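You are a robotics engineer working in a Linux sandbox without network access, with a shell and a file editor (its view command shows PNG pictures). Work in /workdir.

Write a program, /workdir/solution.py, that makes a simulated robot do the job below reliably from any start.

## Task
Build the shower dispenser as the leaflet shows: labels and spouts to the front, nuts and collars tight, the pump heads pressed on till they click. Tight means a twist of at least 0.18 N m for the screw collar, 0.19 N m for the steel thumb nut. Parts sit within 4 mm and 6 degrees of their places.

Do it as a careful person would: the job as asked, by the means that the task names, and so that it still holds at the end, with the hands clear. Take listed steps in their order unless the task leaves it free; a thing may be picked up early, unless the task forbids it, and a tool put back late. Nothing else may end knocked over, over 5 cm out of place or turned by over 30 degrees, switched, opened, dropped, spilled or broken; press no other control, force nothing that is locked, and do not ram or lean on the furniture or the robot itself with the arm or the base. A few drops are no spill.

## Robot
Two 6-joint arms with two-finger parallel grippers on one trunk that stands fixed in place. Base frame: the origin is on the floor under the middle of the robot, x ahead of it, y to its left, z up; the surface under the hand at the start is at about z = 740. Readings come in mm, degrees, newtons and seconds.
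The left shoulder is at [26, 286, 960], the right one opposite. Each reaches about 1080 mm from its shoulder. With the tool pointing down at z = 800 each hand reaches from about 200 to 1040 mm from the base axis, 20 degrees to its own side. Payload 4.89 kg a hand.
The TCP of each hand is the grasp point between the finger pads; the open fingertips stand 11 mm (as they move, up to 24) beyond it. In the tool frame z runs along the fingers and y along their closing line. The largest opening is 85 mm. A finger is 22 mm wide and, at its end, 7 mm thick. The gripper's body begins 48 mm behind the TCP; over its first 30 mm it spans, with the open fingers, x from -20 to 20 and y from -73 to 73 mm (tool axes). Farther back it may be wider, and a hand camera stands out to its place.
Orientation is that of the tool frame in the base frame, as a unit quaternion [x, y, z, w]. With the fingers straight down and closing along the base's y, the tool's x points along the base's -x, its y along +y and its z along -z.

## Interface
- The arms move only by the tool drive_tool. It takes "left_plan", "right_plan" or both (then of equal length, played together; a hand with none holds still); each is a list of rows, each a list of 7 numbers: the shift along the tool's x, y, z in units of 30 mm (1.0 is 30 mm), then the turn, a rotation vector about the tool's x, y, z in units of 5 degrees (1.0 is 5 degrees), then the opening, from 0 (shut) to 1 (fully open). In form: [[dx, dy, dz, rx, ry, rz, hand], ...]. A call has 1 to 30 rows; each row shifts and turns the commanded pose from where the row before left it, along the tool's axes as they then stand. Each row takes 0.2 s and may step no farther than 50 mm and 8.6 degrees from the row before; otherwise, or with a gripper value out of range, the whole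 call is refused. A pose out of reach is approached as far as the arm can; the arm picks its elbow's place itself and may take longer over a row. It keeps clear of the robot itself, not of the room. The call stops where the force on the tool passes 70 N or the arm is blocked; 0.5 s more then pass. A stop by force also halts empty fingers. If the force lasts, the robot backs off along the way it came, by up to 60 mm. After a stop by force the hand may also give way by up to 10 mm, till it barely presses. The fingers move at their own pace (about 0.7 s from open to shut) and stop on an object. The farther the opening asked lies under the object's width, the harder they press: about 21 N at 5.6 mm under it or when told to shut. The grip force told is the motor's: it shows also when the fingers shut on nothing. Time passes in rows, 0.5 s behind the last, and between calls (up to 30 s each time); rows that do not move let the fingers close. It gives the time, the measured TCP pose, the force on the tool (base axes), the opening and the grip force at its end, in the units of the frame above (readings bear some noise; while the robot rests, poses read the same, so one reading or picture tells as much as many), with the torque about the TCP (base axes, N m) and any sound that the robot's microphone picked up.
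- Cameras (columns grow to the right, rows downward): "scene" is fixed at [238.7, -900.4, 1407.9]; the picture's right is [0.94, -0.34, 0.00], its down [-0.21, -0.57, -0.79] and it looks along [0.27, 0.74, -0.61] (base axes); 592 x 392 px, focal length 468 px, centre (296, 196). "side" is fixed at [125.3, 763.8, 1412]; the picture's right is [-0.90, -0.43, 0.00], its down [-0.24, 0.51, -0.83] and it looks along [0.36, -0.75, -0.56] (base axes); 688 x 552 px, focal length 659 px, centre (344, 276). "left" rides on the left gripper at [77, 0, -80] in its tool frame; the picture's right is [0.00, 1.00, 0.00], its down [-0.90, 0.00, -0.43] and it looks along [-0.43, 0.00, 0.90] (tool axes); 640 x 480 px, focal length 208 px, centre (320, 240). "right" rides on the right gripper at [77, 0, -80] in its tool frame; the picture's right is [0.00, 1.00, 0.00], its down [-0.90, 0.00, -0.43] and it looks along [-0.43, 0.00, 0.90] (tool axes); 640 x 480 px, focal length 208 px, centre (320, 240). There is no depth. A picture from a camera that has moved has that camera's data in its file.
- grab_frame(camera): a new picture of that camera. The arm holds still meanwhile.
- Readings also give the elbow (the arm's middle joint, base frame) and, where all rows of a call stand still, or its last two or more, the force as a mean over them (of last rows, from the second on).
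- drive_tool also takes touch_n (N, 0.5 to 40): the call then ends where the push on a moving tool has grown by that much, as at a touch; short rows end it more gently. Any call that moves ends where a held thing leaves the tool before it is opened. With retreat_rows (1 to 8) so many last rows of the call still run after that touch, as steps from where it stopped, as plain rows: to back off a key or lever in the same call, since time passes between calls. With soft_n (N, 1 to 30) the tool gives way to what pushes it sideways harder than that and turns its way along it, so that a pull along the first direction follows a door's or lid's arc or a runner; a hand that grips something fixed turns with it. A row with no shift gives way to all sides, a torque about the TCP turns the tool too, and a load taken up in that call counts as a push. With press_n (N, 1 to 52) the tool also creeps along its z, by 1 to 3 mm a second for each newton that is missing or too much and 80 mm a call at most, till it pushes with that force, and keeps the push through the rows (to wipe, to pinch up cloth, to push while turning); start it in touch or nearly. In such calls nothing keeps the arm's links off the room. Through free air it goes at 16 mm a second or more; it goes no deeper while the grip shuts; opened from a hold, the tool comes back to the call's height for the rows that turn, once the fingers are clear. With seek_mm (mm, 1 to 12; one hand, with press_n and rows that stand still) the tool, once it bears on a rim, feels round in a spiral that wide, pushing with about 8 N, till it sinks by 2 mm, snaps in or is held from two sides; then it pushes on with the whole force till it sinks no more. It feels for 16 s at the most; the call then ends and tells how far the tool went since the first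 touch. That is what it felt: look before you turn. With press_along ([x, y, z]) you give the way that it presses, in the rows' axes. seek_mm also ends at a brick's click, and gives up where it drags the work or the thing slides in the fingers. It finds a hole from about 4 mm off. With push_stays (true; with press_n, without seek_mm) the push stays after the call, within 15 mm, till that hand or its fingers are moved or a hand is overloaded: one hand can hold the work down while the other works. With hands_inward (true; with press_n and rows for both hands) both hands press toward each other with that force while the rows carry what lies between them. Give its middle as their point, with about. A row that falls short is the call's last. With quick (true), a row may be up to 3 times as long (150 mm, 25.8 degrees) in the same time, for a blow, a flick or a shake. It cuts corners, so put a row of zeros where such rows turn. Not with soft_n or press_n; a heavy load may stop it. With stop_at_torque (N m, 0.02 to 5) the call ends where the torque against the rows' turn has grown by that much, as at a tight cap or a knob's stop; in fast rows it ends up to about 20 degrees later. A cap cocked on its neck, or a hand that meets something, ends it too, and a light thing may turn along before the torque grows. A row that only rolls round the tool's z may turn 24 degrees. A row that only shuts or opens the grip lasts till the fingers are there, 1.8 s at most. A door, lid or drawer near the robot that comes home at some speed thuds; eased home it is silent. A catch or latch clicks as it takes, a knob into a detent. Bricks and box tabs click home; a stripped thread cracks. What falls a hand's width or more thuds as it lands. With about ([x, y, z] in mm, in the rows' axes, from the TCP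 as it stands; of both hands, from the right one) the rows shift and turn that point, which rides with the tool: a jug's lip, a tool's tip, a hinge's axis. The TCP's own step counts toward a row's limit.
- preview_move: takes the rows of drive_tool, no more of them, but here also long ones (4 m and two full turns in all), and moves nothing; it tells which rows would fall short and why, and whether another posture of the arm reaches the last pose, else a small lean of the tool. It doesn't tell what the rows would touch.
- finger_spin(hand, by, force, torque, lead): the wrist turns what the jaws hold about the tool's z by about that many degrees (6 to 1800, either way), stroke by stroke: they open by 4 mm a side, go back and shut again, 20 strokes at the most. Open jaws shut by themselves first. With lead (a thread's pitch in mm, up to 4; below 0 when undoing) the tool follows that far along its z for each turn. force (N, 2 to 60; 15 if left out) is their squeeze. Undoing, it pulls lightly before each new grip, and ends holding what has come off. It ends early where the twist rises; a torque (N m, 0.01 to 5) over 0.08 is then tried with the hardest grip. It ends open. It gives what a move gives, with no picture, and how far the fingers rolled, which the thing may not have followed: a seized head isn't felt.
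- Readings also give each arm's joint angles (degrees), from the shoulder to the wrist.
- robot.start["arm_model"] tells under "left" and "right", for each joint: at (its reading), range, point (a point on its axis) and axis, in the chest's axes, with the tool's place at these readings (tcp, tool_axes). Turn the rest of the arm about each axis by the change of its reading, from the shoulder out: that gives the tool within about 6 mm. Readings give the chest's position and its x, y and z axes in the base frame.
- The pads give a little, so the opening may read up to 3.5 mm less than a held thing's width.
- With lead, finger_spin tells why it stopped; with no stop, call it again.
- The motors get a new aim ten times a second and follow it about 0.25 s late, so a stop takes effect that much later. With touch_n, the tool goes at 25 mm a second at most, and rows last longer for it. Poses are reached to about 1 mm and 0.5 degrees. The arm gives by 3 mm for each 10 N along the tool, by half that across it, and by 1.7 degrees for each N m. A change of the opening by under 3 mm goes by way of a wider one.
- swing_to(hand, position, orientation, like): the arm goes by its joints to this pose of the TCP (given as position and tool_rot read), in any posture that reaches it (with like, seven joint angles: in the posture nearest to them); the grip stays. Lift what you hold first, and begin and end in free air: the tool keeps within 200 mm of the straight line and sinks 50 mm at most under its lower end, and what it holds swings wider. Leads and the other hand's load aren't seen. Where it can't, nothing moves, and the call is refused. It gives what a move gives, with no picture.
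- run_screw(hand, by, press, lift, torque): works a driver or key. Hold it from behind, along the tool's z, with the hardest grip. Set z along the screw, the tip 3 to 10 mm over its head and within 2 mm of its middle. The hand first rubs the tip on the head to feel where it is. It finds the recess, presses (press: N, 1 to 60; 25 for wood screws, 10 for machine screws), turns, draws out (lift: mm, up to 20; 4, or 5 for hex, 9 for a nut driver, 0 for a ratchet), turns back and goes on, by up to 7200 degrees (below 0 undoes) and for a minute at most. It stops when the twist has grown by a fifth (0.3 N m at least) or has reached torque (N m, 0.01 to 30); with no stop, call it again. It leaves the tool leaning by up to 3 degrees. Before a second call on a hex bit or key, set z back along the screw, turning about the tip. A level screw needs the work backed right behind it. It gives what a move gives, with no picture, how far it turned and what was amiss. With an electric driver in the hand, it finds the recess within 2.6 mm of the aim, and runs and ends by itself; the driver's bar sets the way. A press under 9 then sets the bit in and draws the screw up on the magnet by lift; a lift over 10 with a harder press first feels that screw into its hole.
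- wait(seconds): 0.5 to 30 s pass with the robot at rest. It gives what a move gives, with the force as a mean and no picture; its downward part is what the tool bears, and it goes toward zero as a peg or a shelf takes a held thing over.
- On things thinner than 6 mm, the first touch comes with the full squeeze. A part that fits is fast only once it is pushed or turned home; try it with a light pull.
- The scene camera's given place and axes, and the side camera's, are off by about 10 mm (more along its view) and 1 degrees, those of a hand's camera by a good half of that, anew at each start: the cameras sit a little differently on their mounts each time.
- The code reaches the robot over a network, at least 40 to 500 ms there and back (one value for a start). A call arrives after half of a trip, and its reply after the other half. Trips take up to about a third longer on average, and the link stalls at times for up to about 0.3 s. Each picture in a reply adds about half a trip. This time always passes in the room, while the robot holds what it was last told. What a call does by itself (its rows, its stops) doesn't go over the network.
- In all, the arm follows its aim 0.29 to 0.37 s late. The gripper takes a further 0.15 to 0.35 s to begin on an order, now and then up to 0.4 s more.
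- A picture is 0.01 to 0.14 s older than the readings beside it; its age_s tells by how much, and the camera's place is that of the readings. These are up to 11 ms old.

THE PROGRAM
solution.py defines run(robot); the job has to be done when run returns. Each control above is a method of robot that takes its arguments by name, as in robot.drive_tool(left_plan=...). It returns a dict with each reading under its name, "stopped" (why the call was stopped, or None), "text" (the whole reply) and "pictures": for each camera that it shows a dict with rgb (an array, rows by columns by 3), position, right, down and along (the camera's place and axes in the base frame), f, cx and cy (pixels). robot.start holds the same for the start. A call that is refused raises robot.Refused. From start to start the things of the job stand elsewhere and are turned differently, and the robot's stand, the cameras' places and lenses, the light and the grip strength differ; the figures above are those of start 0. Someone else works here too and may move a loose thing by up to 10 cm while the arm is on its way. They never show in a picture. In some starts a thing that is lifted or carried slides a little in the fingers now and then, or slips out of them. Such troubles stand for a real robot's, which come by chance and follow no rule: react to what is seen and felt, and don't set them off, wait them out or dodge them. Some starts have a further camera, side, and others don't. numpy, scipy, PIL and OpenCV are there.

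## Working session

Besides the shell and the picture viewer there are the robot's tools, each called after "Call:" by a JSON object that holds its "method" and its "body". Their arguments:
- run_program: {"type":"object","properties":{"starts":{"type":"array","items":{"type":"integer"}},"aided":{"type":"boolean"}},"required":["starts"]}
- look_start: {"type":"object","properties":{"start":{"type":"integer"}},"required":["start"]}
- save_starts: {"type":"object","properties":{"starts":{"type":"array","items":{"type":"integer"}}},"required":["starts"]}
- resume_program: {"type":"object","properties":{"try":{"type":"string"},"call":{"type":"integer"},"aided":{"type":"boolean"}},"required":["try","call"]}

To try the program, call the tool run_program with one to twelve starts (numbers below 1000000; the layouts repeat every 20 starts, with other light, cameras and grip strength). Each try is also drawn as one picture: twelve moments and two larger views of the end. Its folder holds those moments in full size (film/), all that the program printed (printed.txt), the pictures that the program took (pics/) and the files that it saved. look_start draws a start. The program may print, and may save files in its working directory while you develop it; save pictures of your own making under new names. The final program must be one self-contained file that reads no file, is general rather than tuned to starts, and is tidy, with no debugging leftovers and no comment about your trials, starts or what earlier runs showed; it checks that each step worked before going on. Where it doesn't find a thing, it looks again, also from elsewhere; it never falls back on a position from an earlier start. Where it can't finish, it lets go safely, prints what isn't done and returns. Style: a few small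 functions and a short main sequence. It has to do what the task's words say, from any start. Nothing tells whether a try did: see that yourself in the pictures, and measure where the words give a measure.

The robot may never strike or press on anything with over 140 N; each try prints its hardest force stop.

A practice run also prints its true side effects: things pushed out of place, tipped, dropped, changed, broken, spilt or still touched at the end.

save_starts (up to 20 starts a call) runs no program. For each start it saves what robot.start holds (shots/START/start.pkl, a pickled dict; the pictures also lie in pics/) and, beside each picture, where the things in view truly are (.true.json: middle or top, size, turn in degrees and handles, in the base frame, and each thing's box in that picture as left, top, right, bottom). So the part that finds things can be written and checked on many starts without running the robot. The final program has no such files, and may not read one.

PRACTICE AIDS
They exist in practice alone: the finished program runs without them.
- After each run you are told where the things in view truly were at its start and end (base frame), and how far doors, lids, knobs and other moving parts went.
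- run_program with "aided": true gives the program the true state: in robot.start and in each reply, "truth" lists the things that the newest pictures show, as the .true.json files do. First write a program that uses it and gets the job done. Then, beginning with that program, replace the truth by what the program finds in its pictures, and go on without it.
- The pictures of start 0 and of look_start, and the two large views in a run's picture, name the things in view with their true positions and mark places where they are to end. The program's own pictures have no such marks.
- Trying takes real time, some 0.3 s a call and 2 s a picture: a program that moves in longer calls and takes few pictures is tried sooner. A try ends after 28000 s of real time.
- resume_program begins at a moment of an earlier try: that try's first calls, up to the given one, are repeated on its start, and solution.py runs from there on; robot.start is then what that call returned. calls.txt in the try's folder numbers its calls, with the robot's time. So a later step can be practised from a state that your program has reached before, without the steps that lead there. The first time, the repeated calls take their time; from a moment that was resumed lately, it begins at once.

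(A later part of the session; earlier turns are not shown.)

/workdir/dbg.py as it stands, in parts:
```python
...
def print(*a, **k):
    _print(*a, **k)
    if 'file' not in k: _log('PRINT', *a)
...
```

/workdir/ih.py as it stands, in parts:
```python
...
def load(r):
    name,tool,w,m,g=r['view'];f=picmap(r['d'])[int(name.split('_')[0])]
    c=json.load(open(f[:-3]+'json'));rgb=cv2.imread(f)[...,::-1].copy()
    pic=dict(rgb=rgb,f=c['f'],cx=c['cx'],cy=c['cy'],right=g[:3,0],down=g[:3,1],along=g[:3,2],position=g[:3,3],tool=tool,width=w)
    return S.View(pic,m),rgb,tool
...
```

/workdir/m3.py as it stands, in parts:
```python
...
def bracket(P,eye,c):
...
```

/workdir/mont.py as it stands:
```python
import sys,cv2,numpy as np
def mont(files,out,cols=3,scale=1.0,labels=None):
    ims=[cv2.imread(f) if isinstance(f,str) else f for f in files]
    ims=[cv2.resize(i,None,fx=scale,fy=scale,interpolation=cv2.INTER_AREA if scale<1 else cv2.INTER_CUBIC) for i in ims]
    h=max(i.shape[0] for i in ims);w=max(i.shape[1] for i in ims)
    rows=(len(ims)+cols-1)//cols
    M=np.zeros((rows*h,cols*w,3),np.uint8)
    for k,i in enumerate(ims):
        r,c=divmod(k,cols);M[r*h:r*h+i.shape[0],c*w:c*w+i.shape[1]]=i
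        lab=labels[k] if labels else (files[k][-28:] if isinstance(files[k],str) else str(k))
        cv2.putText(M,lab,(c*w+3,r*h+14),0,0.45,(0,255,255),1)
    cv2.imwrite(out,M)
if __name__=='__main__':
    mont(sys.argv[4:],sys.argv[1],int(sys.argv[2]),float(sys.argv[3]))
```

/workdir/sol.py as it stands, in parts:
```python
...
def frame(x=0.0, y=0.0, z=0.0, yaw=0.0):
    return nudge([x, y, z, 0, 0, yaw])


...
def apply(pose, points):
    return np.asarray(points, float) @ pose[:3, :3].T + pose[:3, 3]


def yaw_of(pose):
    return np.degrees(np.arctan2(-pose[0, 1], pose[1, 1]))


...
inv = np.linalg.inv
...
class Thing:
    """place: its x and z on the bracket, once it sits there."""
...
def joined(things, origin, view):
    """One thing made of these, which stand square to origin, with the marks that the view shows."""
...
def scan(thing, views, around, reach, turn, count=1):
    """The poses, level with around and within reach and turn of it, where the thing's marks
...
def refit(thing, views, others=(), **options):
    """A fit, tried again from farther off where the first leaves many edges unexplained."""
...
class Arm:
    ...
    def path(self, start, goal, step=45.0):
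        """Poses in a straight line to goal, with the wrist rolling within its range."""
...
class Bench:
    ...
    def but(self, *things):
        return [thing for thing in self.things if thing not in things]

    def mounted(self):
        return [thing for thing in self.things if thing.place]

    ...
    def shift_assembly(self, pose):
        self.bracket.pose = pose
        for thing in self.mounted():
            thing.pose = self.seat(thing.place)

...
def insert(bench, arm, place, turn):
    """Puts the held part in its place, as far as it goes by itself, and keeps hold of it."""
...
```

```bash
cd /workdir && cat src/e_*.py src/f_*.py; cat dbg.py
```

```text
# ---------------------------------------------------------------- handling one part

ANY = tuple(range(0, 360, 15))
# tips: the fingertips' height over the part's foot; width: as gripped; wide, loose: the openings to take it and
# to let it go; turns: the hand's yaws on it; stops: heights over its place at which to take aim; proud: how far
# over its place it comes to rest before it is screwed or pressed home
Handling = namedtuple('Handling', 'tips width wide loose turns stops proud')
HANDLING = {
    'bottle': Handling(64, 50, 72, 60, (0, 90, 180, 270), (24,), 0),
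    'bar': Handling(1.5, 40, 54, 50, (0, 180), (32,), 0),
    'nut': Handling(2.5, 24, 44, 36, ANY, (21,), 6),
    'pump': Handling(97, 12, 34, 30, ANY, (97, 42), 0),
    'collar': Handling(3, 33, 52, 44, ANY, (48, 20), 6),
    'head': Handling(3, 24, 44, 36, (60, 75, 90, 105, 120, 240, 255, 270, 285, 300), (14,), 5),
}


class Place:
    """Where a part goes: at x and z in its host's frame, facing the way the bracket does."""

    def __init__(self, bench, host, x, z):
        self.bracket, self.host, self.point = bench.all('bracket')[0], host, (x, 0, z)

    def pose(self):
        return frame(*apply(self.host.pose, self.point), yaw_of(self.bracket.pose))


def hand_on(kind, pose, turn):
    how = HANDLING[kind]
    return pose @ frame(z=how.tips + fingertip(how.width), yaw=turn) @ DOWN


def rate(bench, arm, part, pose, turn, opening):
    """How well the arm can hold the part in this pose with this turn: its clearance, less a little for awkwardness."""
    hand = hand_on(part.kind, pose, turn)
    if not arm.reaches(raised(hand, HANDLING[part.kind].stops[0] + 10)):
        return -np.inf
    room = bench.clearance(apply(hand, hand_points(opening)), part)
    return min(room, 12) - abs(arm.twist(hand)) / 200 - max(0, 1 - arm.spare(hand) / 100)


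def plan(bench, part, start, goal):
    """The best arm for taking the part from start to goal and its turns at both, or None."""
    how, options = HANDLING[part.kind], []
    for arm in bench.arms:
        takes = {turn: rate(bench, arm, part, start, turn, how.wide) for turn in how.turns}
        puts = {turn: rate(bench, arm, part, goal, turn, how.loose) for turn in how.turns}
        options += [(min(takes[take], puts[put]) + (takes[take] + puts[put]) / 10, arm, take, put)
                    for take in takes for put in puts if take == put or part.kind not in ('bottle', 'head')]
    best = max(options, key=lambda option: option[0])
    return best[1:] if best[0] > 2 else None


def free_spots(bench, part):
    """Poses for the part on bare table, those midway between the arms first."""
    first = bench.all('rest')[0].pose[0, 3] - 60
    poses = [frame(x, y, TABLE, yaw_of(part.pose)) for x in np.arange(first, 750, 30) for y in range(-420, 421, 30)]
    poses.sort(key=lambda pose: -min(arm.spare(pose) for arm in bench.arms))
    return (pose for pose in poses
            if bench.clearance(apply(pose, dots(part.shape.radius, 10)), part) > 40)


def inspect(bench, arm, part):
    """Goes over the part and finds it precisely, wherever it has got to."""
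    for _ in range(3):
        bench.go(arm, bench.vantage(arm, part.pose, max(930, part.pose[2, 3] + part.shape.height + 90)))
        view = arm.look()
        if bench.spot(part, [view]):
            return bench.watch(view, part)
        if not bench.spot(part, [view], 120, 180):
            bench.find(part)
        arm = arm if arm.spare(part.pose) > 0 else bench.nearest_arm(part.pose)
    raise Trouble(f'the {part.kind} does not show clearly')


def regard(arm, view):
    """Measures how the held part sits in the fingers; tells how far it has slid sideways. One view can't tell a
    small part's slide toward the camera from one along the fingers, so only long parts are fitted freely."""
    part, before, trials = arm.held, arm.held.pose, []
    turn = 10 * (part.shape.period > 0)
    slides = [(z, 0) for z in (0, 3, -3, 7, 12, 18)] + [(0, yaw) for yaw in (-12, -6, 6, 12) if part.kind == 'head']
    for z, yaw in slides:
        part.pose = arm.pose @ frame(z=z, yaw=yaw) @ arm.grip
        share = fit(part, [view], slack=(0, 0, 4, 0, 0, turn), about=arm.pose)
        trials.append((share - 0.05 * bool(z or yaw), part.pose))
    share, part.pose = max([(0.35, before), *trials], key=lambda trial: trial[0])
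    pose = part.pose
    if part.kind not in ('bottle', 'bar', 'pump') or refit(part, [view], slack=(4, 0.5, 4, 0, 2, turn), about=arm.pose) < share + 0.1:
        part.pose = pose
    arm.grip = inv(arm.pose) @ part.pose
    ends = part.shape.edges[:, 0]
    return np.linalg.norm((apply(part.pose, ends) - apply(before, ends))[:, :2], axis=1).max()


def grasp(bench, arm, part, turn):
    how = HANDLING[part.kind]
    over = part.shape.height - how.tips + 12
    arm.opening = how.wide
    bench.go(arm, raised(hand_on(part.kind, part.pose, turn), over + 25))
    if not bench.spot(part, [arm.look()]):
        raise Trouble(f'the {part.kind} has moved')
    hand = hand_on(part.kind, part.pose, turn)
    arm.settle(raised(hand, over), 1)
    arm.lower(arm.pose[2, 3] - hand[2, 3] - 1, 8)
    if arm.pose[2, 3] > hand[2, 3] + 3.5:
        raise Trouble('the fingers have met something')
    arm.settle(hand)
    arm.set_opening(0)
    if abs(arm.width - how.width) > 4:
        raise Trouble(f'the fingers have missed the {part.kind}')
    view = arm.look()
    part.pose = arm.pose @ frame(0, -(inv(arm.pose) @ part.pose)[1, 3]) @ inv(arm.pose) @ part.pose
    refit(part, [view], slack=(1.2, 0.5, 0, 0, 0, 3 * (part.shape.period > 0)), about=arm.pose)
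    arm.held, arm.grip, part.mounted = part, inv(arm.pose) @ part.pose, False


def take(bench, arm, part, turn):
    grasp(bench, arm, part, turn)
    arm.move(raised(arm.pose, HANDLING[part.kind].stops[0] + 8), step=12)


def let_go(bench, arm, part):
    """Opens the fingers and lifts them clear of the part."""
    how = HANDLING[part.kind]
    arm.held = None
    arm.set_opening(how.loose)
    arm.move(raised(arm.pose, part.shape.height - how.tips + 25), step=15)


def set_down(bench, arm, pose, turn):
    part = arm.held
    bench.go(arm, raised(hand_on(part.kind, pose, turn), HANDLING[part.kind].stops[0] + 20))
    regard(arm, arm.look())
    arm.settle(raised(upright(part.pose, pose[2, 3]), 15) @ inv(arm.grip), 1)
    arm.lower(25, 4)
    part.pose = upright(part.pose, pose[2, 3])
    let_go(bench, arm, part)


def locate_assembly(bench, arm):
    """Finds the bracket with all that is on it, looking square across it."""
    anchor = ([bar for bar in bench.all('bar') if bar.mounted] or bench.all('bracket'))[0]
    for back in (80, 30, 110):
        bench.go(arm, bench.vantage(arm, anchor.pose, 950, back, yaw_of(anchor.pose) + np.array([90, -90])))
        view = arm.look()
        if bench.spot(anchor, [view]):
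            return
        if not bench.spot(anchor, [view], 120, 60):
            bench.find(anchor)
    raise Trouble('the bracket does not show clearly')


def sight(bench, arm, place, turn):
    """Takes the held part over its place and finds the place's host from there."""
    part = arm.held
    for attempt in range(3):
        if attempt or place.host is place.bracket:
            locate_assembly(bench, arm)
        hand = raised(hand_on(part.kind, place.pose(), turn), HANDLING[part.kind].stops[0] + 25)
        if place.host is not place.bracket:
            hand = bench.vantage(arm, hand, hand[2, 3] + 30, 15 + 20 * attempt, [yaw_of(hand)])
        bench.go(arm, hand)
        view = arm.look()
        regard(arm, view)
        if place.host is place.bracket or bench.spot(place.host, [view], 6):
            return
    raise Trouble(f'the {place.host.kind} does not show clearly')


def offer(bench, arm, place, turn):
    """Brings the held part down onto its place; tells how far over it the part has come to rest."""
    part, how = arm.held, HANDLING[arm.held.kind]
    sight(bench, arm, place, turn)
    spin = frame(yaw=0 if part.kind in ('bottle', 'head') else turn - yaw_of(inv(arm.grip)))
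    if part.kind == 'bar':
        spin = frame(yaw=180 * round(yaw_of(spin) / 180))

    def aim(height):
        return raised(place.pose() @ spin, height) @ inv(arm.grip)

    def height():
        return part.pose[2, 3] - place.pose()[2, 3]

    arm.move(aim(part.pose[2, 3] - place.pose()[2, 3]))
    for stop, following in zip(how.stops, (*how.stops[1:], -2)):
        for _ in range(4):
            arm.settle(aim(stop))
            if regard(arm, arm.look()) < 0.6:
                break
        arm.lower(height() - following, 5)
        if height() > max(following, how.proud) + 2.5:
            arm.drive([np.eye(4)] * 3, press_n=6, seek_mm=3)
            arm.lower(max(0.5, height() - following), 5)
        if height() > max(following, how.proud) + 2.5:
            break
    return height()


def insert(bench, arm, place, turn):
    """Puts the held part in its place, as far as it goes by itself, and keeps hold of it."""
    part, how = arm.held, HANDLING[arm.held.kind]
    for _ in range(3):
        if offer(bench, arm, place, turn) < how.proud + 2.5:
            part.mounted = True
            return
        arm.move(raised(arm.pose, place.pose()[2, 3] + how.stops[0] + 10 - part.pose[2, 3]), step=10)
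    raise Trouble(f'the {part.kind} does not go into its place')


def bring(bench, part, place):
    """Takes the part to its place, by way of a spot that both arms reach if need be; gives the arm that holds it."""
    for _ in range(2):
        route = plan(bench, part, part.pose, place.pose())
        arm = route[0] if route else bench.nearest_arm(part.pose)
        arm.opening = 85.0 if part.kind == 'bottle' else HANDLING[part.kind].wide + 10
        inspect(bench, arm, part)
        if part.kind == 'bottle':
            bench.face_label(arm, part)
        route = plan(bench, part, part.pose, place.pose())
        if route:
            take(bench, route[0], part, route[1])
            insert(bench, route[0], place, route[2])
            return route[0]
        relay(bench, part, place)
    raise Trouble(f'no hand can bring the {part.kind} to its place')


def relay(bench, part, place):
    """Puts the part where a hand can take it on from: on the table, a pump in a free bottle."""
    if part.kind == 'pump':
        necks = [Place(bench, bottle, *place.point[::2]) for bottle in bench.all('bottle')
                 if all(apart(bottle.pose, pump.pose) > 20 for pump in bench.all('pump'))]
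    for stop in necks if part.kind == 'pump' else islice(free_spots(bench, part), 30):
        pose = stop.pose() if part.kind == 'pump' else stop
        route = plan(bench, part, part.pose, pose)
        if route and plan(bench, part, pose, place.pose()):
            arm = route[0]
            take(bench, arm, part, route[1])
            if part.kind != 'pump':
                return set_down(bench, arm, pose, route[2])
            insert(bench, arm, stop, route[2])
            let_go(bench, arm, part)
            part.pose = stop.pose()
            return
    raise Trouble(f'no hand can get at the {part.kind}')


# ---------------------------------------------------------------- the job

THREADS = {'nut': (1, 0.3), 'collar': (3, 0.3)}  # pitch, and the twist to tighten with


def tighten(bench, arm, part, place):
    """Screws the part home, with the hand centred on the thread."""
    how, (pitch, torque) = HANDLING[part.kind], THREADS[part.kind]
    arm.held = None
    arm.set_opening(how.loose)
    turn = yaw_of(arm.pose) - yaw_of(place.pose())
    arm.settle(hand_on(part.kind, raised(place.pose(), how.proud), turn), 0.3)
    rolled = 0
    for _ in range(4):
        reply = arm.read(bench.robot.finger_spin(hand=arm.name, by=1800, force=15, torque=torque, lead=pitch))
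        rolled += reply['fingers rolled']
        if 'rose to the torque' in (reply['stopped'] or ''):
            break
    else:
        raise Trouble(f'the {part.kind} does not get tight')
    if rolled * pitch / 360 < how.proud - 1.5:
        raise Trouble(f'the {part.kind} is stuck on its thread')


def press_on(bench, arm, part, place):
    """Presses the head on till it clicks."""
    reply = arm.lower(part.pose[2, 3] - place.pose()[2, 3] + 8, 19)
    if 'snap' not in reply['text']:
        raise Trouble('the head has not clicked')


def confirm(bench, arm, part, place):
    """Checks by sight that the part sits in its place."""
    part.pose = place.pose()
    for back in (0, 40):
        bench.go(arm, bench.vantage(arm, part.pose, part.pose[2, 3] + part.shape.height + 70, back))
        if bench.spot(part, [arm.look()], 6):
            turned = wrap(yaw_of(part.pose) - yaw_of(place.pose())) * (part.shape.period > 0)
            if apart(part.pose, place.pose()) < 3 and abs(turned) < 4:
                return
    raise Trouble(f'the {part.kind} is not seen in its place')


def recover(bench, part):
    """Frees the hands after a step that failed."""
    for arm in bench.arms:
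        if arm.held and abs(arm.width - HANDLING[part.kind].width) < 5:
            raise Trouble('recover while holding')
        if arm.held:
            arm.held, part.mounted = None, False
            part.pose = upright(part.pose, {'bar': TABLE + 12, 'pump': TABLE + 8}.get(part.kind, TABLE))
        if arm.pose[2, 3] < 930:
            arm.set_opening(max(arm.width, HANDLING[part.kind].loose))
            arm.move(bench.climb(arm, arm.pose, 930)[0], step=15)


def install(bench, part, place):
    for attempt in range(5):
        try:
            arm = bring(bench, part, place)
            if part.kind in THREADS:
                tighten(bench, arm, part, place)
            if part.kind == 'head':
                press_on(bench, arm, part, place)
            let_go(bench, arm, part)
            return confirm(bench, arm, part, place)
        except Trouble as trouble:
            print(f'{trouble}; trying again')
            if part.mounted and part.kind in ('nut', 'collar', 'head'):
                raise
            recover(bench, part)
    raise Trouble(f'a {part.kind} could not be fitted')


def make_room(bench, bar, place):
    """Slides the bracket, by its middle bottle, off the bar till a hand fits in between."""
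    bracket, handle = place.bracket, min(bench.all('bottle'), key=lambda bottle: apart(bottle.pose, place.pose()))
    start = bracket.pose
    away = np.sign(apply(inv(bar.pose), start[:3, 3])[1]) * bar.pose[:3, 1]
    for distance in range(0, 46, 3):
        bench.shift(bracket, frame(*away * distance) @ start)
        route = plan(bench, bar, bar.pose, place.pose())
        bench.shift(bracket, start)
        if route:
            break
    if distance and route:
        arm, turn, _ = plan(bench, handle, handle.pose, handle.pose)
        grasp(bench, arm, handle, turn)
        step = frame(*away * (distance + 4))
        arm.move(step @ arm.pose, step=3, touch_n=25)
        arm.move(frame(*-away) @ arm.pose)
        let_go(bench, arm, handle)
        handle.pose, handle.mounted = start @ frame(z=8), True
        bench.shift(bracket, frame(*away * (distance + 2)) @ start)
        inspect(bench, arm, bracket)


def build(bench):
    bench.survey()
    _, rack, bracket, *bottles = (bench.pick(kind, colour) for kind, colour, *_ in STOCK[:6])
    bar = bench.pick('bar')
    bracket.mounted = True
    for bottle, x in zip(bottles, POCKETS):
        install(bench, bottle, Place(bench, bracket, x, 8))
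    make_room(bench, bar, Place(bench, bracket, 0, 93))
    install(bench, bar, Place(bench, bracket, 0, 93))
    for x in STUDS:
        install(bench, bench.pick('nut'), Place(bench, bar, x, 8))
    for bottle in sorted(bottles, key=lambda bottle: -apart(bottle.pose, rack.pose)):
        install(bench, bench.pick('pump'), Place(bench, bottle, 0, 21))
    for kind, z in (('collar', 79), ('head', 112)):
        for pump in bench.all('pump'):
            install(bench, bench.pick(kind), Place(bench, pump, 0, z))


def run(robot):
    bench = Bench(robot)
    try:
        build(bench)
        print('The dispenser is built.')
    except Trouble as trouble:
        print('Not finished:', trouble)
    for arm in bench.arms:
        bench.travel(arm, bench.berth(arm))


# ======== development logging
import time as _time, traceback as _tb, pickle as _pk
_LOG = open('log.txt', 'w', buffering=1); _S = dict(t=0, truth=[], n=0, snaps=[])
def _log(*a): print(f"[{_S['t']:.0f} #{_S['n']}]", *a, file=_LOG)
def _fmt(p): return f"({p[0,3]:.1f},{p[1,3]:.1f},{p[2,3]:.1f} y{yaw_of(p):.1f} t{tilt_of(p):.1f})"
def _true(thing):
    c = apply(thing.pose, [0, {'head': -11.7, 'bracket': 2}.get(thing.kind, 0), thing.shape.height / 2])
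    T = [t for t in _S['truth'] if [k for k in ('bracket','bottle','bar','nut','collar','head','pump','leaflet','') if k in t['name']][0] == thing.kind]
    if not T: return ''
    t = min(T, key=lambda t: np.linalg.norm(c - t['centre']))
    return f" err{np.round(c - t['centre'], 1).tolist()} Tyaw {t['yaw']} Ttilt {t['tilt']}"
class _Robot:
    def __init__(s, r): s.r = r; s.start = r.start; s.Refused = r.Refused
    def __getattr__(s, name):
        f = getattr(s.r, name)
        def call(**k):
            r = f(**k); _S['n'] += 1
            if 'time' in r: _S['t'] = r['time']
            if name == 'grab_frame': _S['truth'] = r.get('truth', [])
            opts = {a: b for a, b in k.items() if 'plan' not in a}
            if name != 'grab_frame':
                h = k.get('hand') or ('left' if 'left_plan' in k else 'right')
                extra = [l for l in r['text'].split('\n') if not l.startswith(('left_', 'right_', 'chest', 'time', 'left joints', 'right joints', 'truth'))]
                if opts or extra:
                    _log('   ', h[0], name if name != 'drive_tool' else '', opts, r[h + '_position'], 'F', r[h + '_ft_force'], 'w', r[h + '_gripper_width'], ' | '.join(extra).replace("the force on the tool changed by as much as was asked; the commanded pose now lies on the row's line, as far along as the tool got", 'TOUCH')[:330])
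            return r
        return call
def _wrap(owner, name, after=None, before=None):
    f = getattr(owner, name) if owner else globals()[name]
    def g(*a, **k):
        if before: _log(name, before(*a, **k))
        r = f(*a, **k)
        if after: _log(name, after(r, *a, **k))
        return r
    setattr(owner, name, g) if owner else globals().__setitem__(name, g)
_refit = refit
def refit(thing, views, others=(), **k):
    p0 = thing.pose; q = _refit(thing, views, others, **k); _S['q'] = round(q, 2)
    _S['snaps'].append((_S['n'], thing.kind, thing.colour, p0, thing.pose, q, [(o.kind, o.pose) for o in others], k, [(v.n, v.tool, v.width, v.mount_, v.given) for v in views], _S['truth']))
    return q
_scan = scan
def scan(*a, **k):
    r = _scan(*a, **k); _S['sc'] = round(r[0][0], 2); _S['q'] = None; return r
_vi = View.__init__
def _init(s, picture, mount):
    _vi(s, picture, mount); s.n, s.tool, s.width, s.mount_ = picture['n'], picture['tool'], picture['width'], np.copy(mount)
View.__init__ = _init
_pic = Arm.picture
Arm.picture = lambda s: _pic(s) | {'n': f"{_S['n']:03d}_{s.name}"}
_wrap(Bench, 'spot', after=lambda r, b, t, v, reach=12, *a, **k: f"{t.kind} r{reach} {r} sc {_S['sc']} q {_S['q']} {_fmt(t.pose)}{_true(t)}")
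_wrap(Bench, 'find', before=lambda b, t: t.kind)
_wrap(Bench, 'calibrate', after=lambda r, b, arm, p: f"{arm.name} {arm.mount.round(2).tolist()} {r and _fmt(r.pose)}")
_wrap(Bench, 'take_stock', after=lambda r, b, v: ' '.join(f"{t.kind}{_fmt(t.pose)}" for t in b.things))
_wrap(None, 'print_on', after=lambda r, b, side, *a: f"{side} {r}")
def _g(arm):
    g = arm.grip @ frame(z=HANDLING[arm.held.kind].tips + fingertip(HANDLING[arm.held.kind].width)); z = g[:3, 2]
    return f"in hand {g[:3,3].round(1).tolist()} lean x{np.degrees(z[0]):.1f} y{np.degrees(z[1]):.1f} turn {yaw_of(inv(arm.grip)):.1f}"
_wrap(None, 'regard', after=lambda r, arm, v: f"{arm.held.kind} slid {r:.1f} sc 0 q {fit(Thing(arm.held.kind, arm.held.pose), [v], slack=(.01,0,0,0,0,0), reaches=(1.2,)):.2f} w {arm.width} {_g(arm)} {_fmt(arm.held.pose)}{_true(arm.held)}")
_wrap(None, 'install', before=lambda b, p, pl: f"==== {p.kind} {p.colour} {_fmt(p.pose)} -> {_fmt(pl.pose())}")
_wrap(None, 'grasp', before=lambda b, arm, p, turn: f"{arm.name} {turn}")
_wrap(None, 'offer', after=lambda r, b, arm, pl, turn: f"{arm.held.kind} rests {r:.1f} off {apart(arm.held.pose, pl.pose()):.1f}")
for _n in ('relay', 'recover', 'make_room', 'confirm'): _wrap(None, _n, before=lambda *a: '')
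_print = print
def print(*a, **k):
    _print(*a, **k)
    if 'file' not in k: _log('PRINT', *a)
_run = run
def run(robot):
    try: _run(_Robot(robot))
    except Exception: _log(_tb.format_exc()); _print(_tb.format_exc()[-600:])
    _pk.dump(_S['snaps'], open('snaps.pkl', 'wb')); _log('cpu', _time.process_time())
```

```bash
cd /workdir && cat /tmp/t1.py; cat ih.py; cat lg.sh; ./lg.sh 022_start11 0 130 200
```

```text
# offline check of the joined fit on run 022 pictures
import sys;sys.path.insert(0,'/workdir')
from ih import *
from sol import *
from an2 import kind_of
import time
NOM={'bottle':8,'bar':93,'nut':101,'pump':29,'collar':108,'head':141}
ims=[];lab=[]
for d in sys.argv[1:]:
    seen=set()
    for n,kind,col,p0,p1,q,others,opt,views,T in pickle.load(open(d+'/snaps.pkl','rb')):
        if n<60 or n in seen or 'about' in opt or kind not in('bracket','bar','pump','bottle') or len(views)>1: continue
        b=[t for t in T if 'bracket' in t['name']]
        if not b or np.hypot(*(p0[:2,3]-b[0]['centre'][:2]))>100 or (kind=='bar' and p0[2,3]<800) or (kind=='bottle' and p0[2,3]<745): continue
        seen.add(n);P=frame(*b[0]['centre'][:2],740,b[0]['yaw'])@frame(0,-2)
        v,rgb,tool=load(dict(view=views[0],d=d));bench=Bench.__new__(Bench);bench.bracket=Thing('bracket',P);bench.bracket.place=(0,0);bench.things=[bench.bracket]
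        for k,p in [*others,(kind,p0)]:
            if k=='bracket': continue
            t=Thing(k,p);l=(inv(P)@p)[:3,3];x=min((-137,-78,0,78,137),key=lambda x:abs(x-l[0]))
            if k in NOM and np.hypot(l[0]-x,l[1])<10 and abs(l[2]-NOM[k])<1: t.place=(x,NOM[k])
            bench.things.append(t)
        bench.shift_assembly(P@frame(3,-2,0,1));t0=time.time()
        w=joined(bench.mounted(),bench.bracket.pose,v);sc,w.pose=scan(w,[v],w.pose,8,3)[0];q=refit(w,[v],bench.but(*bench.mounted()));e=inv(P)@w.pose;bench.shift_assembly(w.pose)
        out=''
        for t in bench.mounted():
            if t.kind=='bottle' and np.hypot(*(t.pose-tool)[:2,3])<45:
                s=bench.true_seat(t.place,v);tt=min([x for x in T if 'bottle' in x['name']],key=lambda x:np.hypot(*(s[:2,3]-x['centre'][:2])));out=f"seat {(t.pose[:2,3]-tt['centre'][:2]).round(1)} -> {(s[:2,3]-tt['centre'][:2]).round(1)}"
        print(d[-2:],n,len(bench.mounted()),len(w.shape.marks),f'sc {sc:.2f} q {q:.2f}',e[:2,3].round(1),f'{yaw_of(e):.1f} {time.time()-t0:.1f}s',out)
import pickle,glob,sys,json,cv2,numpy as np,sol as S
from an2 import series
from tv import overlay
from mont import mont
import functools
@functools.cache
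def picmap(d):
    calls=[int(l.split()[0]) for l in open(d+'/calls.txt') if 'grab_frame' in l]
    fs=[f for f in sorted(glob.glob(d+'/pics/*.png'),key=lambda f:int(f.split('/')[-1].split('_')[0])) if not f.split('/')[-1].startswith('000')]
    assert len(fs)==len(calls),(len(fs),len(calls))
    return dict(zip(calls,fs))
def load(r):
    name,tool,w,m,g=r['view'];f=picmap(r['d'])[int(name.split('_')[0])]
    c=json.load(open(f[:-3]+'json'));rgb=cv2.imread(f)[...,::-1].copy()
    pic=dict(rgb=rgb,f=c['f'],cx=c['cx'],cy=c['cy'],right=g[:3,0],down=g[:3,1],along=g[:3,2],position=g[:3,3],tool=tool,width=w)
    return S.View(pic,m),rgb,tool
def all_series(kind,pat='runs/021_*'):
    return [s for d in sorted(glob.glob(pat)) for s in series(d) if s[0]['kind']==kind]
if __name__=='__main__':
    kind=sys.argv[1];SS=all_series(kind);ims=[];lab=[]
    for s in SS[::int(sys.argv[2])][:4]:
        g=S.inv(s[0]['view'][1])@s[0]['p0']
        for r in [s[0],s[1],s[2],s[-1]]:
            v,rgb,tool=load(r);t=S.Thing(kind,tool@g,r['col'])
            ims.append(overlay(v,rgb,[t],size=400));lab.append(f"{r['d'][-6:]} {r['n']}")
    mont(ims,'v/ih.png',4 if kind!='pump' else 8,1,lab)
#!/bin/bash
# lg.sh run from to
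awk -v a=$2 -v b=$3 '{n=$2; gsub(/[#\]]/,"",n); if ($1 !~ /^\[/ || (n+0>=a && n+0<=b)) print}' runs/$1/log.txt | sed -e 's/stopped in row/row/; s/(left hand)//; s/(right hand)//' | cut -c1-${4:-250}
[36 #22] calibrate right [-2.53, 2.55, 13.34, 0.2, -0.51, -0.29] (613.8,-0.0,752.0 y-90.0 t0.0)
[87 #47] calibrate left [-0.96, 6.3, 9.29, -0.03, -0.06, -0.17] (613.9,0.1,752.0 y-90.0 t0.0)
[87 #47] take_stock bar(613.9,0.1,752.0 y-90.0 t0.0) rest(613.9,0.1,740.0 y-90.0 t0.0) leaflet(939.8,31.5,740.0 y-102.9 t0.0) rack(747.7,-299.6,740.0 y-89.7 t0.0) bracket(789.9,57.6,740.0 y83.9 t0.0) 
[87 #47] install ==== bottle orange (719.5,423.8,740.0 y-122.8 t0.0) -> (781.6,-19.9,748.0 y83.9 t0.0)
[124 #50] spot bottle r12 True sc 0.59 q 0.61 (718.5,424.1,740.0 y-125.1 t0.0) err[-0.5, 1.1, 0.2] Tyaw 59.0 Ttilt 0
[124 #50] spot bottle r12 True sc 0.57 q 0.6 (767.9,304.0,740.0 y-74.1 t0.0) err[-0.1, -0.0, 0.2] Tyaw 12.0 Ttilt 0
[124 #50] spot nut r12 True sc 0.67 q 0.95 (666.5,286.9,740.0 y-85.2 t0.0) err[-0.5, -0.1, 0.0] Tyaw -92.0 Ttilt 0
[124 #50] spot head r12 True sc 0.71 q 0.94 (705.5,343.0,740.0 y-100.3 t0.0) err[-0.0, 0.1, -0.4] Tyaw -100.0 Ttilt 0
[127 #52] spot bottle r12 True sc 0.54 q 0.76 (718.9,423.6,740.0 y-121.2 t0.0) err[-0.1, 0.6, 0.2] Tyaw 59.0 Ttilt 0
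[127 #52] print_on 90 0.0008887826945167915
[131 #54] spot bottle r12 True sc 0.42 q 0.62 (719.3,423.2,740.0 y-120.5 t0.0) err[0.3, 0.2, 0.2] Tyaw 59.0 Ttilt 0
[131 #54] print_on 180 0.17491993581043655
[131 #54] grasp left 180
[140 #57] spot bottle r12 True sc 0.45 q 0.62 (719.6,422.9,740.0 y58.4 t0.0) err[0.6, -0.1, 0.2] Tyaw 59.0 Ttilt 0
[146 #60]     l  {'touch_n': 8} [720.4, 422.8, 825.7] F [0.2, -0.1, -0.5] w 72.6 
[165 #75] spot bracket r12 True sc 0.74 q 0.84 (789.7,57.8,740.0 y83.8 t0.0) err[-0.3, -0.0, -0.2] Tyaw 84.0 Ttilt 0
[172 #79] regard bottle slid 1.2 sc 0 q 0.55 w 50.0 in hand [1.0, 0.1, 0.4] lean x0.2 y-0.0 turn 179.3 (782.2,-18.7,796.2 y84.7 t0.2) err[0.1, -0.6, -0.6] Tyaw 84.0 Ttilt 0
[181 #88] regard bottle slid 0.1 sc 0 q 0.52 w 50.0 in hand [1.0, 0.1, 0.4] lean x0.2 y-0.0 turn 179.4 (781.5,-19.6,772.6 y83.7 t0.6) err[-0.1, -0.4, -0.1] Tyaw 83.0 Ttilt 0
[184 #89]     l  {'touch_n': 5} [781.8, -20.1, 833.3] F [-0.4, 0.5, 0.5] w 50.0 row 7 : TOUCH
[184 #89] offer bottle rests 0.3 off 0.5
[187 #91] confirm 
[190 #93] spot bottle r6 True sc 0.59 q 0.71 (781.7,-18.9,748.0 y82.6 t0.0) err[-0.3, 0.1, 0.2] Tyaw 83.0 Ttilt 0
[190 #93] install ==== bottle cream (884.3,355.5,740.0 y-132.1 t0.0) -> (789.7,57.8,748.0 y83.8 t0.0)
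[195 #96] spot bottle r12 True sc 0.71 q 0.64 (883.8,355.6,740.0 y-131.8 t0.0) err[-0.2, 0.6, 0.2] Tyaw 138.0 Ttilt 0
[195 #96] spot bottle r12 True sc 0.48 q 0.65 (767.7,304.7,740.0 y-79.0 t0.0) err[-0.3, 0.7, 0.2] Tyaw 12.0 Ttilt 0
[198 #98] spot bottle r12 True sc 0.63 q 0.71 (884.4,355.3,740.0 y-132.1 t0.0) err[0.4, 0.3, 0.2] Tyaw 138.0 Ttilt 0
[198 #98] print_on 0 0.0014441578037805696
[202 #100] spot bottle r12 True sc 0.58 q 0.68 (884.6,355.5,740.0 y-132.2 t0.0) err[0.6, 0.5, 0.2] Tyaw 138.0 Ttilt 0
[202 #100] print_on 270 0.09507474021616656
[202 #100] grasp left 180
[206 #102] spot bottle r12 True sc 0.68 q 0.68 (884.0,355.2,740.0 y136.4 t0.0) err[0.0, 0.2, 0.2] Tyaw 138.0 Ttilt 0
[211 #104]     l  {'touch_n': 8} [883.3, 355.0, 827.1] F [0.0, -0.4, 0.1] w 72.4 
[222 #113] spot bracket r12 True sc 0.49 q 0.88 (789.9,57.5,740.0 y83.8 t0.0) err[-0.1, -0.2, -0.2] Tyaw 84.0 Ttilt 0
[229 #117] regard bottle slid 1.1 sc 0 q 0.66 w 50.2 in hand [0.3, 0.0, 0.6] lean x0.9 y0.0 turn 178.6 (790.2,54.4,795.1 y85.0 t0.8) err[-0.6, 0.4, -1.6] Tyaw 85.0 Ttilt 0
[232 #121] regard bottle slid 0.0 sc 0 q 0.66 w 50.2 in hand [0.3, 0.0, 0.7] lean x0.9 y0.0 turn 178.7 (790.1,57.3,771.3 y83.9 t0.0) err[-0.1, 0.3, -1.4] Tyaw 84.0 Ttilt 1
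[235 #122]     l  {'touch_n': 5} [788.5, 57.1, 833.1] F [3.4, -0.2, 0.7] w 50.2 
[235 #122] offer bottle rests -0.2 off 0.6
[239 #124] confirm 
[242 #126] spot bottle r6 True sc 0.73 q 0.76 (789.7,57.9,748.0 y83.0 t0.0) err[-0.3, 0.9, 0.2] Tyaw 83.0 Ttilt 0
[242 #126] install ==== bottle green (767.7,304.7,740.0 y-79.0 t0.0) -> (798.3,135.1,748.0 y83.8 t0.0)
[246 #129] spot bottle r12 True sc 0.61 q 0.66 (768.8,304.6,740.0 y-78.0 t0.0) err[0.8, 0.6, 0.2] Tyaw 12.0 Ttilt 0
[246 #129] spot nut r12 True sc 0.83 q 1.0 (666.5,286.7,740.0 y-81.7 t0.0) err[-0.5, -0.3, 0.0] Tyaw -92.0 Ttilt 0
[246 #129] spot head r12 True sc 0.68 q 0.91 (705.4,344.0,740.0 y-98.5 t0.0) err[-0.2, 0.7, -0.4] Tyaw -100.0 Ttilt 0
[246 #129] spot head r12 True sc 0.69 q 0.82 (686.8,151.7,740.0 y178.4 t0.0) err[-0.9, -0.6, -0.4] Tyaw 178.0 Ttilt 0
```

```bash
cd /workdir && export OMP_NUM_THREADS=1 OPENBLAS_NUM_THREADS=1 && cat src/[a-d]_*.py > /tmp/ad.py && cp sol.py /tmp/sol_prev.py && cat src/[a-z]_*.py > sol.py && cat > /tmp/t2.py <<'E'
# joined fit on the views taken with a bottle or the bar in hand
import sys;sys.path.insert(0,'/workdir')
from ih import *
from sol import *
import time,re
NOM={'bottle':8,'bar':93}
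for d in sys.argv[1:]:
    snaps=pickle.load(open(d+'/snaps.pkl','rb'));seen=set();last=None
    for n,kind,col,p0,p1,q,others,opt,views,T in snaps:
        if others: last=others
        if 'about' not in opt or kind not in NOM or n in seen: continue
        seen.add(n)
        b=[t for t in T if 'bracket' in t['name']]
        if not b or np.hypot(*(p0[:2,3]-b[0]['centre'][:2]))>100 or p0[2,3]<760: continue
        P=frame(*b[0]['centre'][:2],740,b[0]['yaw'])@frame(0,-2)
        v,rgb,tool=load(dict(view=views[0],d=d));bench=Bench.__new__(Bench);bench.bracket=Thing('bracket',P);bench.bracket.place=(0,0);bench.things=[bench.bracket,Thing(kind,p1)]
        for t in T:
            if 'bottle' in t['name']:
                l=apply(inv(P),t['centre']);x=min((-78,0,78),key=lambda x:abs(x-l[0]))
                if np.hypot(l[0]-x,l[1])<5 and abs(l[2]-64)<3: th=Thing('bottle',P);th.place=(x,8);bench.things.append(th)
        out=''
        for off in (frame(3,-2,0,1),frame(-1,2,0,-.7)):
            bench.shift_assembly(P@off);t0=time.time()
            w=joined(bench.mounted(),bench.bracket.pose,v);sc,w.pose=scan(w,[v],w.pose,8,3)[0];q=refit(w,[v],bench.but(*bench.mounted()));e=inv(P)@w.pose
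            out+=f' | sc {sc:.2f} q {q:.2f} {e[:2,3].round(1)} {yaw_of(w.pose):.1f}/{b[0]["yaw"]} {time.time()-t0:.1f}s'
        print(d[-2:],n,kind,f'z {p1[2,3]:.0f}',len(bench.mounted()),len(w.shape.marks),out)
E
(python /tmp/t2.py runs/022_start11 runs/022_start1 runs/022_start0 > /tmp/o1 2>&1 & python /tmp/t2.py runs/022_start3 runs/022_start6 runs/022_start5 > /tmp/o2 2>&1; wait); cat /tmp/o1 /tmp/o2
```

```text
11 79 bottle z 797 1 75  | sc 0.53 q 0.78 [-0.5 -0.1] 83.7/84.0 0.2s | sc 0.54 q 0.76 [-0.5 -0.1] 83.7/84.0 0.2s
11 88 bottle z 773 1 68  | sc 0.60 q 0.68 [ 0.3 -0.2] 83.6/84.0 0.3s | sc 0.64 q 0.66 [ 0.3 -0.2] 83.6/84.0 0.3s
11 117 bottle z 795 2 155  | sc 0.31 q 0.66 [-0.2  0.5] 83.5/84.0 0.5s | sc 0.31 q 0.68 [-0.2  0.2] 83.7/84.0 0.4s
11 121 bottle z 771 2 96  | sc 0.62 q 0.69 [0.1 0.2] 83.6/84.0 0.4s | sc 0.67 q 0.66 [0.1 0.4] 83.5/84.0 0.5s
11 156 bottle z 798 3 138  | sc 0.65 q 0.60 [-0.6  0.6] 83.8/84.0 0.5s | sc 0.66 q 0.61 [-0.7  0.6] 83.8/84.0 0.6s
11 159 bottle z 771 3 128  | sc 0.70 q 0.41 [-0.5  0.6] 84.2/84.0 0.5s | sc 0.70 q 0.49 [-0.9  1. ] 83.7/84.0 0.6s
11 183 bar z 891 4 275  | sc 0.15 q 0.21 [-0.8 -1.7] 79.2/84.0 0.9s | sc 0.14 q 0.11 [-1.1  2.8] 86.1/84.0 1.0s
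11 192 bar z 865 4 266  | sc 0.29 q 1.00 [-3.1  2.5] 83.6/84.0 0.6s | sc 0.28 q 1.00 [-3.4  2.5] 83.6/84.0 0.6s
t1 77 bottle z 799 1 81  | sc 0.54 q 0.84 [0.2 1.1] 104.2/104.0 0.2s | sc 0.54 q 0.84 [0.2 1.1] 104.2/104.0 0.2s
t1 83 bottle z 772 1 71  | sc 0.57 q 0.69 [0.6 0.9] 104.1/104.0 0.3s | sc 0.61 q 0.71 [0.6 0.9] 104.1/104.0 0.3s
t1 113 bottle z 797 2 144  | sc 0.35 q 0.79 [-0.2  0.9] 104.1/104.0 0.3s | sc 0.38 q 0.78 [-0.2  0.9] 104.1/104.0 0.4s
t1 120 bottle z 773 2 99  | sc 0.54 q 0.66 [0.2 0.4] 104.2/104.0 0.4s | sc 0.55 q 0.65 [0.2 0.4] 104.2/104.0 0.5s
t1 153 bottle z 795 3 123  | sc 0.26 q 0.71 [0.1 0.8] 104.1/104.0 0.7s | sc 0.29 q 0.51 [0.  1.8] 105.4/104.0 0.7s
t1 162 bottle z 772 3 79  | sc 0.48 q 0.46 [0.2 3.7] 104.2/104.0 0.6s | sc 0.48 q 0.43 [0.2 3.9] 105.0/104.0 0.6s
t1 185 bar z 889 4 279  | sc 0.18 q 0.57 [0.5 7.6] 104.0/104.0 1.1s | sc 0.19 q 0.85 [0.3 7.6] 104.0/104.0 1.0s
t1 194 bar z 866 4 272  | sc 0.28 q 0.92 [-1.9  2.8] 104.7/104.0 0.9s | sc 0.28 q 0.92 [-1.   2.8] 104.7/104.0 0.9s
t0 76 bottle z 798 1 100  | sc 0.26 q 0.34 [-0.4 -5.7] -99.7/-100.0 0.5s | sc 0.25 q 0.48 [-0.9 -3. ] -101.3/-100.0 0.5s
t0 82 bottle z 772 1 95  | sc 0.34 q 0.36 [-0.3 -5.1] -99.4/-100.0 0.5s | sc 0.34 q 0.35 [-0.2 -5.2] -99.4/-100.0 0.4s
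t0 119 bottle z 797 2 163  | sc 0.50 q 0.47 [-0.7 -0.9] -100.3/-100.0 0.7s | sc 0.49 q 0.47 [-0.8 -0.9] -100.3/-100.0 0.5s
t0 128 bottle z 773 2 151  | sc 0.57 q 0.44 [-0.7  0.1] -99.8/-100.0 0.5s | sc 0.55 q 0.46 [-0.7  0.1] -99.8/-100.0 0.5s
t0 130 bottle z 773 2 155  | sc 0.56 q 0.43 [-0.7 -0.3] -99.4/-100.0 0.8s | sc 0.55 q 0.46 [-0.7  0.3] -99.7/-100.0 0.7s
t3 68 bottle z 797 1 104  | sc 0.26 q 0.60 [-0.1  0.6] -83.2/-83.0 0.4s | sc 0.25 q 0.45 [-0.8  5.7] -80.9/-83.0 0.4s
t3 75 bottle z 772 1 93  | sc 0.27 q 0.28 [ -0.1 -10.9] -84.5/-83.0 0.3s | sc 0.29 q 0.51 [-0.8 -3.9] -85.0/-83.0 0.3s
t3 104 bottle z 797 2 163  | sc 0.52 q 0.47 [-1.5  1.5] -82.7/-83.0 0.5s | sc 0.53 q 0.47 [-1.5  1.4] -82.8/-83.0 0.6s
t3 108 bottle z 771 2 147  | sc 0.50 q 0.52 [-1.2  2.3] -82.3/-83.0 0.5s | sc 0.54 q 0.50 [-1.1  2.1] -82.5/-83.0 0.5s
t3 137 bottle z 796 3 139  | sc 0.60 q 0.51 [-0.9  0.6] -83.2/-83.0 0.6s | sc 0.60 q 0.49 [-0.8  0.5] -83.3/-83.0 0.6s
t3 145 bottle z 772 3 132  | sc 0.61 q 0.52 [-0.3  0.4] -83.5/-83.0 0.6s | sc 0.60 q 0.54 [-0.3  0.4] -83.5/-83.0 0.5s
t6 70 bottle z 799 1 81  | sc 0.56 q 0.82 [ 0.3 -0.1] 86.4/87.0 0.2s | sc 0.58 q 0.83 [ 0.3 -0.1] 86.4/87.0 0.2s
t6 79 bottle z 773 1 72  | sc 0.60 q 0.69 [0.4 0.1] 86.3/87.0 0.3s | sc 0.65 q 0.70 [0.4 0. ] 86.3/87.0 0.3s
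t6 109 bottle z 798 2 162  | sc 0.56 q 0.54 [-0.8  0.2] 86.8/87.0 0.5s | sc 0.57 q 0.57 [-0.8 -0. ] 86.7/87.0 0.5s
t6 118 bottle z 772 2 155  | sc 0.65 q 0.57 [-1.1  0. ] 86.7/87.0 0.6s | sc 0.68 q 0.58 [-1.1  0. ] 86.7/87.0 0.6s
t6 120 bottle z 772 2 155  | sc 0.64 q 0.53 [-0.8  1.6] 87.3/87.0 0.6s | sc 0.65 q 0.54 [-0.8  0.4] 86.7/87.0 0.6s
t6 150 bottle z 797 3 147  | sc 0.69 q 0.56 [-0.9  0.2] 86.8/87.0 0.6s | sc 0.70 q 0.56 [-0.9  0.2] 86.7/87.0 0.6s
t6 159 bottle z 773 3 132  | sc 0.73 q 0.55 [-0.8  0.2] 86.6/87.0 0.6s | sc 0.74 q 0.54 [-0.9  0.2] 86.6/87.0 0.7s
t6 167 bottle z 772 3 134  | sc 0.71 q 0.49 [-0.9  0. ] 86.7/87.0 0.7s | sc 0.72 q 0.52 [-0.9  0. ] 86.7/87.0 0.7s
t6 198 bar z 889 4 276  | sc 0.19 q 0.35 [60.1 -4.3] 94.5/87.0 1.3s | sc 0.20 q 0.63 [-2.1  8.2] 86.3/87.0 1.2s
t6 207 bar z 866 4 269  | sc 0.29 q 1.00 [0.5 5. ] 86.3/87.0 0.7s | sc 0.29 q 1.00 [0.2 5. ] 86.3/87.0 0.7s
t5 73 bottle z 798 1 72  | sc 0.55 q 0.92 [0.1 0.5] 90.0/90.0 0.2s | sc 0.60 q 0.93 [0.1 0.5] 90.0/90.0 0.2s
t5 78 bottle z 772 1 69  | sc 0.57 q 0.88 [-0.   0.5] 89.9/90.0 0.2s | sc 0.60 q 0.88 [0.  0.5] 90.0/90.0 0.2s
```

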